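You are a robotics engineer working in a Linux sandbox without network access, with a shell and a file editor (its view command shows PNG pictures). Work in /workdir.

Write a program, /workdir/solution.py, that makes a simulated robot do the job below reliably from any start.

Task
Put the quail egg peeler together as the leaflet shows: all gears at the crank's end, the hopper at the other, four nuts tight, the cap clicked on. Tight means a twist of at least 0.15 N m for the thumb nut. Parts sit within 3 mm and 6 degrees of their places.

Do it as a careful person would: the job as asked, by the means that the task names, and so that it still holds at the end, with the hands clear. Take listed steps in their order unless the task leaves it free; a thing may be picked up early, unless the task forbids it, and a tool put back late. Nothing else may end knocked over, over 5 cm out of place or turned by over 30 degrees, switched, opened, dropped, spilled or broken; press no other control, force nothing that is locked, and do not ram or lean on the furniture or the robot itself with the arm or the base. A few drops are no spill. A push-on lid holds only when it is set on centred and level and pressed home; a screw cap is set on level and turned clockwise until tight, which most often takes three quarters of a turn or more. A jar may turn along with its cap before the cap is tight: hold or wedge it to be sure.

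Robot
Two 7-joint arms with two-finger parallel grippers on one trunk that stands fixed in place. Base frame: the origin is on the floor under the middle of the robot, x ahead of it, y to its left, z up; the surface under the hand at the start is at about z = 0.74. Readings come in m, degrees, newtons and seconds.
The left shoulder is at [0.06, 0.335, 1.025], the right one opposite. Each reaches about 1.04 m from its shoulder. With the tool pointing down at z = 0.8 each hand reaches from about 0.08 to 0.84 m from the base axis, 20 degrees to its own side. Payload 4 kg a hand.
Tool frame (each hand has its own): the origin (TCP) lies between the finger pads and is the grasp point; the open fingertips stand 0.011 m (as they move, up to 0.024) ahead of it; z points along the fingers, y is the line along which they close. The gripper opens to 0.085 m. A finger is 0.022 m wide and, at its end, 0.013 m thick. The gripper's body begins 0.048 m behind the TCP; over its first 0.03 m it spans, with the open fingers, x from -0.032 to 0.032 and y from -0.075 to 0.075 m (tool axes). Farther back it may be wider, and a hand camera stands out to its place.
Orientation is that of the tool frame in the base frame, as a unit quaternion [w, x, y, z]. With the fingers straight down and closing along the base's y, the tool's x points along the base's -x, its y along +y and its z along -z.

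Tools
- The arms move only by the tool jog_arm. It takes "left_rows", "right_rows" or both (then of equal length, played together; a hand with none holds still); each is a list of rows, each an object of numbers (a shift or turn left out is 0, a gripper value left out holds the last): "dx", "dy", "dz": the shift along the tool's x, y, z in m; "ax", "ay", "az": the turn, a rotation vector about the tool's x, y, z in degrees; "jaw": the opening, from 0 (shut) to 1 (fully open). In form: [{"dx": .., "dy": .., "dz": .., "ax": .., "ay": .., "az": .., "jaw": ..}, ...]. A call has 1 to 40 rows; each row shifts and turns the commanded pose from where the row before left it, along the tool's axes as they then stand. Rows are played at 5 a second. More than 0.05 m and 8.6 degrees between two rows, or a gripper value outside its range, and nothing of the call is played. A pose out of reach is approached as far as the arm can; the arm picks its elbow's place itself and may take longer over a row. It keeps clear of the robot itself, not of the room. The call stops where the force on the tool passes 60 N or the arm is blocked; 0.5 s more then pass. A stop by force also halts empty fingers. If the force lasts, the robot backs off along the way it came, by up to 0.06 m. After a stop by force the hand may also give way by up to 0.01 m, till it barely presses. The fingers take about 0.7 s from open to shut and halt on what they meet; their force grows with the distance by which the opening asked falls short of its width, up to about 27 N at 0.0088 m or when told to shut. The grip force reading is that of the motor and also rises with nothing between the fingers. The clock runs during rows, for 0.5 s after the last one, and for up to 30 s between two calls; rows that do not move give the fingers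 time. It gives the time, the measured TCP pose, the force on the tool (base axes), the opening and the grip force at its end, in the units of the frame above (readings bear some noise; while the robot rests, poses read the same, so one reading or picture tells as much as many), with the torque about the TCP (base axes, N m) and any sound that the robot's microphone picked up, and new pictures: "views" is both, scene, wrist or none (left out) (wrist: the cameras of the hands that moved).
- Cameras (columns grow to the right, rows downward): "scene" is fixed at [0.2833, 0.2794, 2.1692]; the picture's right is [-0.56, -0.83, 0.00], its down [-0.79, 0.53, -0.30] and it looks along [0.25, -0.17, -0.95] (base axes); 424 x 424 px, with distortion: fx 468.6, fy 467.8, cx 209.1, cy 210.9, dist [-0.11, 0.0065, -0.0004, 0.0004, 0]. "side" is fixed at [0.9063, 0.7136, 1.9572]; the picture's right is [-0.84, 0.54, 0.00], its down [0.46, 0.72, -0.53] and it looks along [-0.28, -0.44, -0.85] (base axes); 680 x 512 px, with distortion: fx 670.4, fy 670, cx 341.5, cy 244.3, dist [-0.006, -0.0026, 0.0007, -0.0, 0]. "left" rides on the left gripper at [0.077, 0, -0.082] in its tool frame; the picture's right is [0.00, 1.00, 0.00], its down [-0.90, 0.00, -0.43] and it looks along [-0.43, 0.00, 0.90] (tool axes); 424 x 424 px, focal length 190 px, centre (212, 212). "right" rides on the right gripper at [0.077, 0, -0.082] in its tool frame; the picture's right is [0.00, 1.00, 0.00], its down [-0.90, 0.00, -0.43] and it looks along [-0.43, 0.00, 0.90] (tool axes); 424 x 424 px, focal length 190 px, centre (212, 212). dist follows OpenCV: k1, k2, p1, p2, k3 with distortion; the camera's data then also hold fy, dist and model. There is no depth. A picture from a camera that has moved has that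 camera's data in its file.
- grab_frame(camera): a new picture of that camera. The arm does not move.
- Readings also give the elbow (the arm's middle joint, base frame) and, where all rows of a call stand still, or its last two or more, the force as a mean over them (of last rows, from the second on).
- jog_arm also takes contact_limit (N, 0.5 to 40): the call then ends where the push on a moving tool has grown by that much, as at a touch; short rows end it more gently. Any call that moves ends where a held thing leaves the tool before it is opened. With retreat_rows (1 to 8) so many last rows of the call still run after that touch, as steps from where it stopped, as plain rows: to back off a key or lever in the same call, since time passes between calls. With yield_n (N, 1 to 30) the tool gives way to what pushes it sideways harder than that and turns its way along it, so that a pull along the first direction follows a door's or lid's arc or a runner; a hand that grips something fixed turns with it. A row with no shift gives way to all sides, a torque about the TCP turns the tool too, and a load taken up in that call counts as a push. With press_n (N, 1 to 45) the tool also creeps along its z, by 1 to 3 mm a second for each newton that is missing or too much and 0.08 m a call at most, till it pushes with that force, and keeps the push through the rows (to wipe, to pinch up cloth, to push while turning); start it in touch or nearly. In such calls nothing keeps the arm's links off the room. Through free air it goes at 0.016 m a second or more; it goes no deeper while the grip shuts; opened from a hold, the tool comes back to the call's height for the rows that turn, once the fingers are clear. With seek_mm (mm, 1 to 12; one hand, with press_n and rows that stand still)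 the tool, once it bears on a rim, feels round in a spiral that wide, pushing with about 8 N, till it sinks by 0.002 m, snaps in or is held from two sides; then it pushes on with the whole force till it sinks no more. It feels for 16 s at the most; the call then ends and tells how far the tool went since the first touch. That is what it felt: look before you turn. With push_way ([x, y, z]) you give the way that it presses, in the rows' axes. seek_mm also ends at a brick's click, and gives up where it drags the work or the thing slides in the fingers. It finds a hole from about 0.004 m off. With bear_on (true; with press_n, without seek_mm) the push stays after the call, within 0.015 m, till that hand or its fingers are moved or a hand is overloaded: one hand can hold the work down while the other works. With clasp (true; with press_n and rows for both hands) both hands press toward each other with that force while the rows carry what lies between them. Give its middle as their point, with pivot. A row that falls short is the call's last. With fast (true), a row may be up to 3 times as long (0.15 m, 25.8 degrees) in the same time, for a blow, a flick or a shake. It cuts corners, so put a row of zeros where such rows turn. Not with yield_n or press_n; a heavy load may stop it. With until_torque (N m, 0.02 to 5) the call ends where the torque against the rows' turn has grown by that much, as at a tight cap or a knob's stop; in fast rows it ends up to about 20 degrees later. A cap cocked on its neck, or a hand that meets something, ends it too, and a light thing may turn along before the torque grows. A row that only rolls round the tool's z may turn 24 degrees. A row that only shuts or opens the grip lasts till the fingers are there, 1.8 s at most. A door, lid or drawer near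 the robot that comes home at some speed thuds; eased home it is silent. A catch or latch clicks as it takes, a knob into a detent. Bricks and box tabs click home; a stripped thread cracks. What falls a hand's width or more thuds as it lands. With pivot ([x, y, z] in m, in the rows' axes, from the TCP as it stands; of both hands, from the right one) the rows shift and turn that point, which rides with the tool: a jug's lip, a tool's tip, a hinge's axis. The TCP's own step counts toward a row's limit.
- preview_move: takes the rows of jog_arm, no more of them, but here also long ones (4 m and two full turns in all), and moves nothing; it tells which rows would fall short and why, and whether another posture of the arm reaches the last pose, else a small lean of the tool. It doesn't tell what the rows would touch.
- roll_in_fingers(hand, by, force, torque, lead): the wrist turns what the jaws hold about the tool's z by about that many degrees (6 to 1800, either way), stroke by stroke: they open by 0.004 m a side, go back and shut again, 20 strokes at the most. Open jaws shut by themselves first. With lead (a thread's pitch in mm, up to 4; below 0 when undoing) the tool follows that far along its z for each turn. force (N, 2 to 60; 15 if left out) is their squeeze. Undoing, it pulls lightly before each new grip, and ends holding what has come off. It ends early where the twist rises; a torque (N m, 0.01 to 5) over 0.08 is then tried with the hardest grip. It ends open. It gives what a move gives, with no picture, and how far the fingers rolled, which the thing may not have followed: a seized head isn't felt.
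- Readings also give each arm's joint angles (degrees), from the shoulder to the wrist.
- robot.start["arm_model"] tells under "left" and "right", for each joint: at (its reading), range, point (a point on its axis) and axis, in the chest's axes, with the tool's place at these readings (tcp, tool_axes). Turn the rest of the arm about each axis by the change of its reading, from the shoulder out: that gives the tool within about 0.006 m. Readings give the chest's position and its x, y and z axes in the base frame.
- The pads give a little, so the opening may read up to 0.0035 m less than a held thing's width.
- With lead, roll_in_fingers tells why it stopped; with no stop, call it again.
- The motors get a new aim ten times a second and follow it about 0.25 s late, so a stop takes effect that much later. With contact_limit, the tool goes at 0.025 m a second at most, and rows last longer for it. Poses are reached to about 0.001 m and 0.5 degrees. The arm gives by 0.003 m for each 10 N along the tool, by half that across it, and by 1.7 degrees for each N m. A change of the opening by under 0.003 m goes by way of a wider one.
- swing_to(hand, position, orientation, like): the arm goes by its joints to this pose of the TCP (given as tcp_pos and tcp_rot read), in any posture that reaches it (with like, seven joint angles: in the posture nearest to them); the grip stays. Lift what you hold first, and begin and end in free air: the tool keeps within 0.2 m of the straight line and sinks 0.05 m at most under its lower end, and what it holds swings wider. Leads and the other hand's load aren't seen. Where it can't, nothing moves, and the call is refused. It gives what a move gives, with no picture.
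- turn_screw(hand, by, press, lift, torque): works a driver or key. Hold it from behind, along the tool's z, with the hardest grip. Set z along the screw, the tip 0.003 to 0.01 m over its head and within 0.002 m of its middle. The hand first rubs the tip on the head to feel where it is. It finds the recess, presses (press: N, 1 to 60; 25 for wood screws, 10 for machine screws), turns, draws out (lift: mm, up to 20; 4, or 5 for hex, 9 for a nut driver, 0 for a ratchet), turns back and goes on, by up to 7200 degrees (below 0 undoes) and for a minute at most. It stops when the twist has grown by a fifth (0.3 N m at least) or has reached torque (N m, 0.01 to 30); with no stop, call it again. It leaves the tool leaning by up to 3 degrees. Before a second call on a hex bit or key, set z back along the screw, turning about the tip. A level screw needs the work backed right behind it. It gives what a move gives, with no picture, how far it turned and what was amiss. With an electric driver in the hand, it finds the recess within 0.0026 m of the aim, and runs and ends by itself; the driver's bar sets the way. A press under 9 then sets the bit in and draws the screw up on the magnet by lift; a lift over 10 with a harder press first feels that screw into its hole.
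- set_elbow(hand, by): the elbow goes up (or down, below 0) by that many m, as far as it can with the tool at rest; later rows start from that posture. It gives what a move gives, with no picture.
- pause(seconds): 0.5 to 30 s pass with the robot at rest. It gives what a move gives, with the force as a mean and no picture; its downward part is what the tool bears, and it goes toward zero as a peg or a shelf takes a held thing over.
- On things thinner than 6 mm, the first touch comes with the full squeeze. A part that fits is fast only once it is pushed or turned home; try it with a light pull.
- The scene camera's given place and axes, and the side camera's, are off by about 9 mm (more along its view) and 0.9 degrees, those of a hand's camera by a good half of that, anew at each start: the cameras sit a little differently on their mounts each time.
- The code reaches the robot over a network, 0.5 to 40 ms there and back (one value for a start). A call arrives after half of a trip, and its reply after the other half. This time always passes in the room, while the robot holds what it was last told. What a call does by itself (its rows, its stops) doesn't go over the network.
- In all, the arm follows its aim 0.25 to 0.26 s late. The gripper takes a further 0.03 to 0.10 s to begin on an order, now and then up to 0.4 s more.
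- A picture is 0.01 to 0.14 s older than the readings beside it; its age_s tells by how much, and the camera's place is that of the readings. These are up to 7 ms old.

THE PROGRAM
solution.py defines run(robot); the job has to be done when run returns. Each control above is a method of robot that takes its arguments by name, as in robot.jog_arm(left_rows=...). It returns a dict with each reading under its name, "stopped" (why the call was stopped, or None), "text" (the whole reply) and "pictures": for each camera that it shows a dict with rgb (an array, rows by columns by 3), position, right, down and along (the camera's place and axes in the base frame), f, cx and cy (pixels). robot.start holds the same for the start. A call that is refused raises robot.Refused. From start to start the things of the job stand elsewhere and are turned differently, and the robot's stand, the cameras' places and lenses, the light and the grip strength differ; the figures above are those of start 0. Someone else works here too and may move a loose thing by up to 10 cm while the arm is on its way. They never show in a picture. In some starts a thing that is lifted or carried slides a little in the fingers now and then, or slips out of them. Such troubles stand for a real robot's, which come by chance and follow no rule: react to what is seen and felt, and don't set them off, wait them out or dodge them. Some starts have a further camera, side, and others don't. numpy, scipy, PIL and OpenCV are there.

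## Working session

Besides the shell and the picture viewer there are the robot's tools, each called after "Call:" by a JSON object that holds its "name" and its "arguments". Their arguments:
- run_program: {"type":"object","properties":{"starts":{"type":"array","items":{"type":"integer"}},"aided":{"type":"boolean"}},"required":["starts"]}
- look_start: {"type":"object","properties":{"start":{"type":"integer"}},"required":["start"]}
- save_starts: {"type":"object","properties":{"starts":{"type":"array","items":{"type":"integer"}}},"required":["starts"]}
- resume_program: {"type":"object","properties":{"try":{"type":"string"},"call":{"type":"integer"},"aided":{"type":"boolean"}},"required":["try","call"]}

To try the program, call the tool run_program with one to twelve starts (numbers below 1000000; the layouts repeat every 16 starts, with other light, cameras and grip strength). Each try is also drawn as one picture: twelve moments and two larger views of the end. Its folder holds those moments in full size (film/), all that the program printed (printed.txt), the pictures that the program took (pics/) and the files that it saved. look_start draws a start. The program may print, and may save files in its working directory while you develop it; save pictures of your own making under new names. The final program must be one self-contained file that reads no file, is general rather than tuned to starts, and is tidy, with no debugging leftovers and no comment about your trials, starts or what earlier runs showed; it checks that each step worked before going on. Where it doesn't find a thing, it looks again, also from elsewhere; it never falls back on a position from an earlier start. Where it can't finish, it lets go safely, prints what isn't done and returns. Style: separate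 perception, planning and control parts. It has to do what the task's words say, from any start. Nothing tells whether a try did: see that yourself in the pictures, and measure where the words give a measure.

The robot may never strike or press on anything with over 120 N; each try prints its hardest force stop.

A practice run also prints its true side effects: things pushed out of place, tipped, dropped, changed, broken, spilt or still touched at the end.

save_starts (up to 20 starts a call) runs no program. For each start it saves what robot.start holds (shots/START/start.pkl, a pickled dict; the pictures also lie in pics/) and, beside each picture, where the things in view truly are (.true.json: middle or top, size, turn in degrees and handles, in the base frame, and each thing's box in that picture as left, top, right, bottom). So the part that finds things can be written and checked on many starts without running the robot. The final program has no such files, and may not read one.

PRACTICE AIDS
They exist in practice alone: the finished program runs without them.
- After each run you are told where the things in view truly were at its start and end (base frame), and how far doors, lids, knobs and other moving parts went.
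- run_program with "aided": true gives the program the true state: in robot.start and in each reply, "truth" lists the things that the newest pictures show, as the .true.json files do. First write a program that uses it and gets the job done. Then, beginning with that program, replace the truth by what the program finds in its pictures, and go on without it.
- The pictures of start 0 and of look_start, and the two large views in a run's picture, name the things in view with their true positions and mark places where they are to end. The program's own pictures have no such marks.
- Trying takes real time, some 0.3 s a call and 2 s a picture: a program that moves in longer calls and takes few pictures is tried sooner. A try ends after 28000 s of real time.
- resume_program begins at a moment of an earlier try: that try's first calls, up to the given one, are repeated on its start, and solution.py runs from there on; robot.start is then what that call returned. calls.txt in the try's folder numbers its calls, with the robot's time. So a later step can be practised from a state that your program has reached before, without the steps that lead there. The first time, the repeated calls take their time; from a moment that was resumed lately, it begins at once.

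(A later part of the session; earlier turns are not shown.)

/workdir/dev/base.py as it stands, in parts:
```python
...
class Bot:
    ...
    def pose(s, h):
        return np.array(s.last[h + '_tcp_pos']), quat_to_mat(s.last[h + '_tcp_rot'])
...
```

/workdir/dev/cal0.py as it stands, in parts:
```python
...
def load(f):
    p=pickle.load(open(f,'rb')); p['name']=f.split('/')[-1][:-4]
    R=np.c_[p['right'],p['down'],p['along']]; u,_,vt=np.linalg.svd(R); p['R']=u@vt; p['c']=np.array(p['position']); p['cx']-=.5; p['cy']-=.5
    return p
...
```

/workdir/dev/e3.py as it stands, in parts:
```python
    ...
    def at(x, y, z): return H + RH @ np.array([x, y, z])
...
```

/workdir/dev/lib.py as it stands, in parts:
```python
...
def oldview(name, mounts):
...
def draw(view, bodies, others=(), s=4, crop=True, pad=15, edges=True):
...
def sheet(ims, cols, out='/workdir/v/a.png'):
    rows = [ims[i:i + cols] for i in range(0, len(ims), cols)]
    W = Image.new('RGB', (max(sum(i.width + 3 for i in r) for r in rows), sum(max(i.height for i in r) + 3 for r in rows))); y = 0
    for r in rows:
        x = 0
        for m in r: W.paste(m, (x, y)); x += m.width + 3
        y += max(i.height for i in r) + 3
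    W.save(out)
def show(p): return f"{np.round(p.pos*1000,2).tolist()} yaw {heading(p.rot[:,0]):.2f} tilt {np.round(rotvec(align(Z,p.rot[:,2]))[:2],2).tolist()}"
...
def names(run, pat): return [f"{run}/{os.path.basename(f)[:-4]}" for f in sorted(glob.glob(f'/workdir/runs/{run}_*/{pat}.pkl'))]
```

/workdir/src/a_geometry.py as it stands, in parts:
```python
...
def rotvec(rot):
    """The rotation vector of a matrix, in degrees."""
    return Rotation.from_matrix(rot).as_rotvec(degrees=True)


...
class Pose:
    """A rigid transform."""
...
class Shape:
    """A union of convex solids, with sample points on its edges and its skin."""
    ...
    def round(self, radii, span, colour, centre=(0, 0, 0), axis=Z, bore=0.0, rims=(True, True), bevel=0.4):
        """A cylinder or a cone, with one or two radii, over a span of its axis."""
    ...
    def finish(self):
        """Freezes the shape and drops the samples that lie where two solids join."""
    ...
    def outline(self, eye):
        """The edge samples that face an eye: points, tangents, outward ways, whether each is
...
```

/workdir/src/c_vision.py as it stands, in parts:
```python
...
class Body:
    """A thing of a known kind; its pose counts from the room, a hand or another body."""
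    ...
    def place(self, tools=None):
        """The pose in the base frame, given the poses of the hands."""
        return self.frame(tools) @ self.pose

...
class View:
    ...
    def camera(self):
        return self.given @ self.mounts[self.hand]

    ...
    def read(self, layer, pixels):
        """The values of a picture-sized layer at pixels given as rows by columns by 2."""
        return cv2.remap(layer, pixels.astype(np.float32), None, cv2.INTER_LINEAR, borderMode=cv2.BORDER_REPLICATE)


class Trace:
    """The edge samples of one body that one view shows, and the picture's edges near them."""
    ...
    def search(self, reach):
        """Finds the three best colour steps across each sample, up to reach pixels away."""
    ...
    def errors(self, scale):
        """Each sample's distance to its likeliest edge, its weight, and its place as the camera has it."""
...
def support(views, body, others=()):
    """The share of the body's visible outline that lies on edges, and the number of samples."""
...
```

View /workdir/v/a.png

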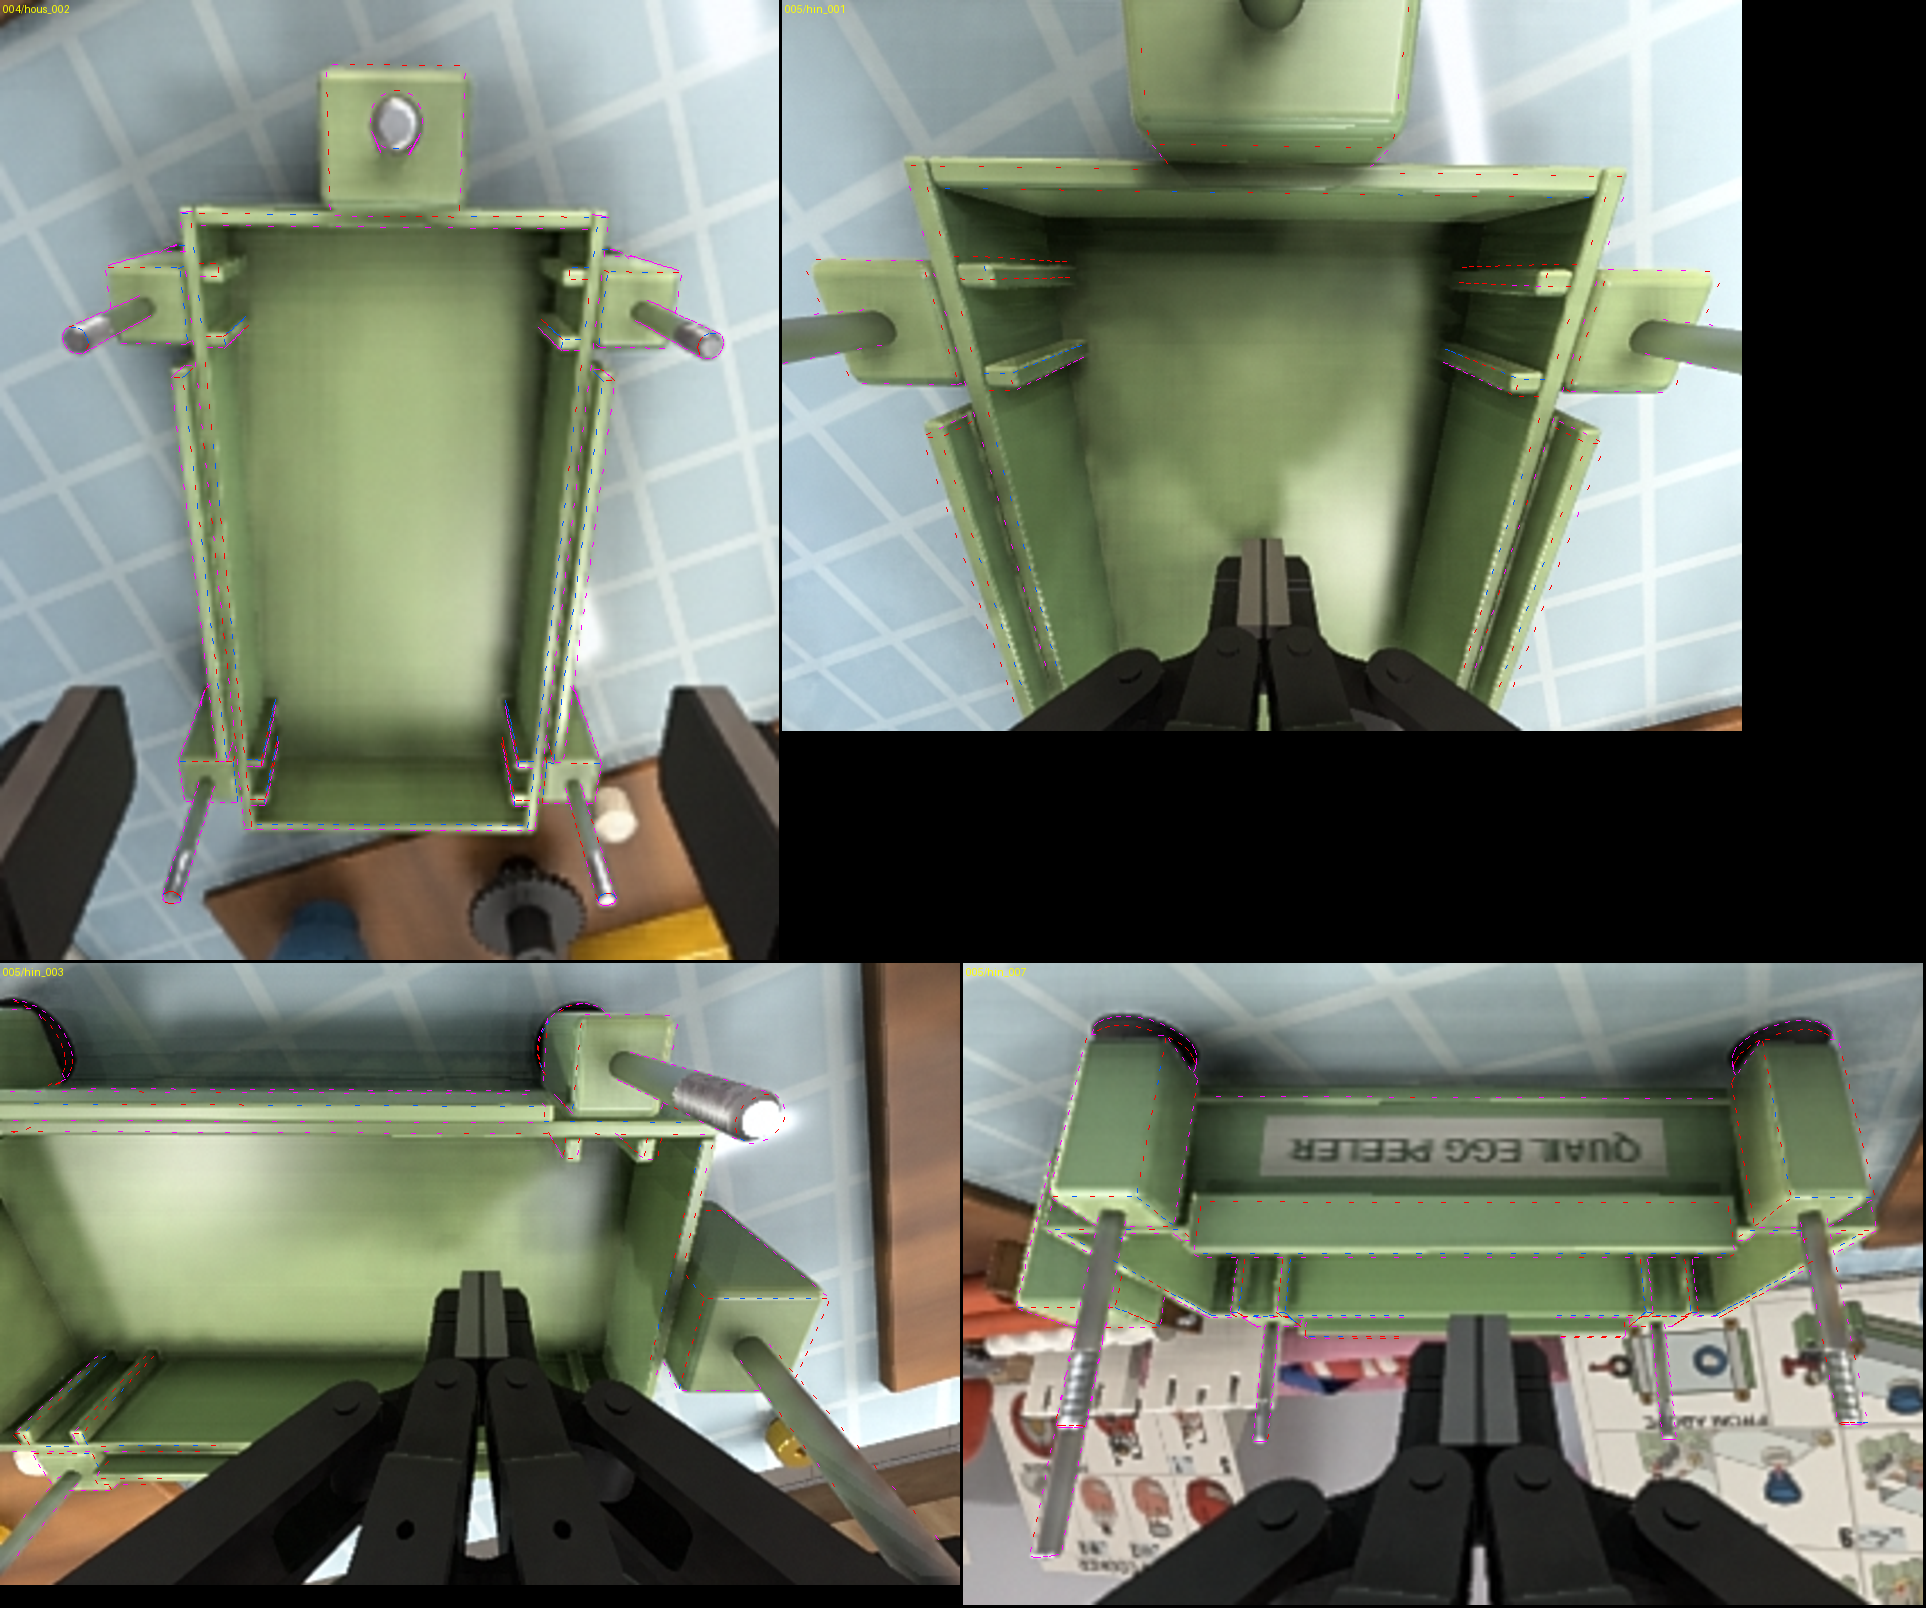

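```bash
cd /workdir && cat > dev/dims.py <<'EOF'
exec(open('/workdir/dev/lib.py').read())
from scipy.spatial import cKDTree
from types import SimpleNamespace as NS
def fitdims(make, D, views, bodies, slack, others=(), its=(3,3,2,2,1.5), mount=None, fixed=()):
    D=dict(D); keys=[k for k in D if k not in fixed]; D0=dict(D)
    for reach in its:
        sh=make(NS(**D))
        for b in bodies: b.shape=sh
        fit(views,bodies,[slack]*len(bodies),others,reaches=(reach,),mount_slack=mount)
        alt=[make(NS(**{**D,k:D[k]+.02})) for k in keys]
        T=[]
        for bi,b in enumerate(bodies):
          for v in views:
            t=Trace(v,b,list(others)+list(bodies))
            if not len(t): continue
            t.search(reach); m,w,local=t.errors(reach*.5)
            rate=np.c_[t.normals,-(t.normals*local[:,:2]).sum(1)/local[:,2]]*v.focal/local[:,2:]
            gw=rate@v.camera.rot.T; g=gw@b.pose.rot; eye=b.place(v.tools).inv()(v.camera.pos); J=[]
            for a in alt:
                P=a.outline(eye)[0]; dd,i=cKDTree(P).query(t.points)
                J.append(np.where(dd<1e-4,((P[i]-t.points)*g).sum(1)/.02,0))
            Jp=np.zeros((len(t),6*len(bodies))); Jp[:,6*bi:6*bi+6]=np.c_[gw*MM,np.cross((t.points-sh.middle)@b.pose.rot.T,gw)*math.radians(1)]
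            T.append((np.c_[np.array(J).T,Jp],m,w))
        J,m,w=[np.concatenate(c) for c in zip(*T)]
        pr=np.r_[np.full(len(keys),.25),np.tile(1/np.array(slack)**2,len(bodies))]
        N=J.T@(J*w[:,None])+np.diag(pr); x=np.linalg.solve(N,J.T@(w*m))
        for k,d in zip(keys,x): D[k]+=d*1.4
    sd=np.sqrt(np.diag(np.linalg.inv(N)))
    print(' '.join(f"{k}={D[k]:.2f}({D0[k]}|{s:.2f})" for k,s in zip(keys,sd)))
    for b in bodies: b.shape=make(NS(**D)); print('   ',b.kind,show(b.pose),np.round(support(views,b,others),3))
    return D
C=pickle.load(open('/workdir/dev/cal_start0.pkl','rb'))
mounts={h:Pose(x[:3],cv2.Rodrigues(x[3:])[0]) for h,x in C.items()}
def pm(): 
    for h,m in mounts.items(): print(h,(m.pos*1000).round(2),rotvec(m.rot).round(3))
EOF
cat > dev/t3.py <<'EOF'
exec(open('/workdir/dev/dims.py').read())
def make(d):
    s = Shape()
    s.box((-d.xo, d.xo), (-d.yo, d.yo), (d.z0, 12), GREEN)
    for sx in SIGNS:
        s.box((-d.xo, d.xo), (d.yi * sx, d.yo * sx), (12, d.rim), GREEN)
        s.box((d.xi * sx, d.xo * sx), (-d.yi, d.yi), (12, d.rim), GREEN)
        s.box((-d.lx, d.lx), (d.li * sx, d.lo * sx), (d.l0, d.l1), GREEN)
        for sy in SIGNS:
            for a,b in ((d.r0,d.r1),(d.r2,d.r3)):
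                s.box((a * sx, b * sx), (d.ry * sy, d.yi * sy), (12, d.rz), GREEN)
            s.box((d.b0 * sx, d.b1 * sx), (d.b2 * sy, d.b3 * sy), (d.bz0, d.bz), GREEN, bevel=d.bb)
            s.round(d.fr, (0, d.fz), BLACK, (d.sx * sx, d.sy * sy, 0),rims=(True,False))
            s.round(d.sr, (48, d.st), STEEL, (d.sx * sx, d.sy * sy, 0), rims=(False, True), bevel=d.sb)
    s.box((d.p0, d.p1), (-d.py, d.py), (d.pz0, d.pz), GREEN, bevel=d.pb)
    s.round(d.pr, (60, d.pt), STEEL, (d.px, 0, 0), rims=(False, True), bevel=d.ptb)
    return s.finish()
D=dict(xo=109,yo=56,z0=8,yi=52.8,rim=48,xi=106,lx=68,li=57.5,lo=60.7,l0=42,l1=55,r0=74.5,r1=77.8,r2=92.9,r3=96,ry=46.6,rz=48,b0=75,b1=96,b2=57,b3=78,bz0=3,bz=48,bb=2,fr=12.5,fz=3,sx=85.5,sy=68,sr=2.9,st=97.5,sb=.8,p0=109.5,p1=140.5,py=17,pz0=8,pz=60,pb=2,pr=4,pt=131,px=125,ptb=1)
VL=[oldview(n,mounts) for n in names('004','hous*')+names('005','hin*')+['005/gear_009','005/cap_013','005/hopper_011']]
VR=[oldview(n,mounts) for n in names('005','hous*')]
H=Body('housing',at(628.3,60.5,740,-112.46))
D=fitdims(make,D,VL,[H],(5,5,.01,.01,.01,3))
D=fitdims(make,D,VL+VR,[H],(5,5,.01,.01,.01,3),mount=(5,5,5,1,1,1),its=(2,2,1.5,1.5));pm()
pickle.dump(mounts,open('/workdir/dev/mounts0.pkl','wb'))
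sheet([draw(VL[k],[H],s=960) for k in (1,11,13,18)],2)
EOF
time python3 dev/t3.py
```

```text
xo=109.81(109|0.05) yo=55.64(56|0.05) z0=7.74(8|0.16) yi=52.09(52.8|0.05) rim=47.88(48|0.06) xi=106.10(106|0.06) lx=69.74(68|0.09) li=57.34(57.5|0.05) lo=60.99(60.7|0.05) l0=40.11(42|0.14) l1=54.44(55|0.06) r0=74.45(74.5|0.07) r1=78.57(77.8|0.08) r2=91.46(92.9|0.06) r3=95.71(96|0.06) ry=46.18(46.6|0.05) rz=47.65(48|0.13) b0=74.12(75|0.08) b1=95.95(96|0.06) b2=56.28(57|0.14) b3=77.92(78|0.08) bz0=3.64(3|0.21) bz=47.89(48|0.11) bb=3.10(2|0.29) fr=12.88(12.5|0.06) fz=3.00(3|2.00) sx=85.06(85.5|0.03) sy=68.07(68|0.03) sr=2.82(2.9|0.02) st=98.59(97.5|0.12) sb=2.67(0.8|0.24) p0=109.95(109.5|0.20) p1=140.04(140.5|0.17) py=17.94(17|0.13) pz0=4.04(8|0.94) pz=60.08(60|0.24) pb=3.61(2|0.51) pr=3.86(4|0.04) pt=132.25(131|0.27) px=124.00(125|0.07) ptb=2.14(1|0.50)
    housing [628.21, 60.33, 739.98] yaw -112.45 tilt [0.01, 0.02] [8.6500e-01 1.0924e+04]
xo=109.80(109.81321971752573|0.04) yo=55.57(55.63887694876296|0.04) z0=7.78(7.741424965668427|0.16) yi=52.11(52.090415231912296|0.05) rim=47.91(47.884727987786945|0.06) xi=106.08(106.10415674119989|0.05) lx=69.75(69.73784189447548|0.07) li=57.34(57.34363964476559|0.05) lo=60.92(60.994767642667675|0.04) l0=40.11(40.1107820240943|0.15) l1=54.48(54.438736573277126|0.06) r0=74.40(74.45179382604394|0.06) r1=78.57(78.57495724721953|0.08) r2=91.38(91.4590973091017|0.06) r3=95.65(95.71318820161696|0.06) ry=46.16(46.17976408698363|0.05) rz=47.69(47.64820538774611|0.13) b0=74.11(74.12004456301081|0.08) b1=95.87(95.95041603682519|0.06) b2=56.22(56.276589493200426|0.13) b3=77.78(77.91605292211302|0.08) bz0=3.58(3.6398831588516103|0.20) bz=47.86(47.887770783233634|0.11) bb=2.85(3.100874513074499|0.27) fr=12.87(12.883767083573357|0.06) fz=3.00(2.999999999988396|2.00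) sx=84.99(85.06201312946925|0.03) sy=68.01(68.07436137085038|0.03) sr=2.81(2.8194590329090166|0.02) st=98.69(98.59299329970763|0.11) sb=2.86(2.6650818262983633|0.21) p0=109.89(109.9459153385327|0.17) p1=139.97(140.0401641448948|0.15) py=17.93(17.935721880600994|0.11) pz0=4.00(4.040189672651471|0.95) pz=60.07(60.08022365022918|0.22) pb=3.55(3.6086317745533365|0.44) pr=3.86(3.861092682291516|0.04) pt=132.51(132.25065560144571|0.23) px=123.94(124.00122392623018|0.06) ptb=2.43(2.1427600297334224|0.42)
    housing [628.23, 60.32, 739.99] yaw -112.48 tilt [0.02, 0.02] [8.24000e-01 1.53356e+04]
left [-0.71 -1.06 -2.67] [0.068 0.191 0.028]
right [-1.96  2.87  3.09] [0.65  1.129 0.213]
real	1m55.472s
user	3m4.620s
sys	0m0.391s
```

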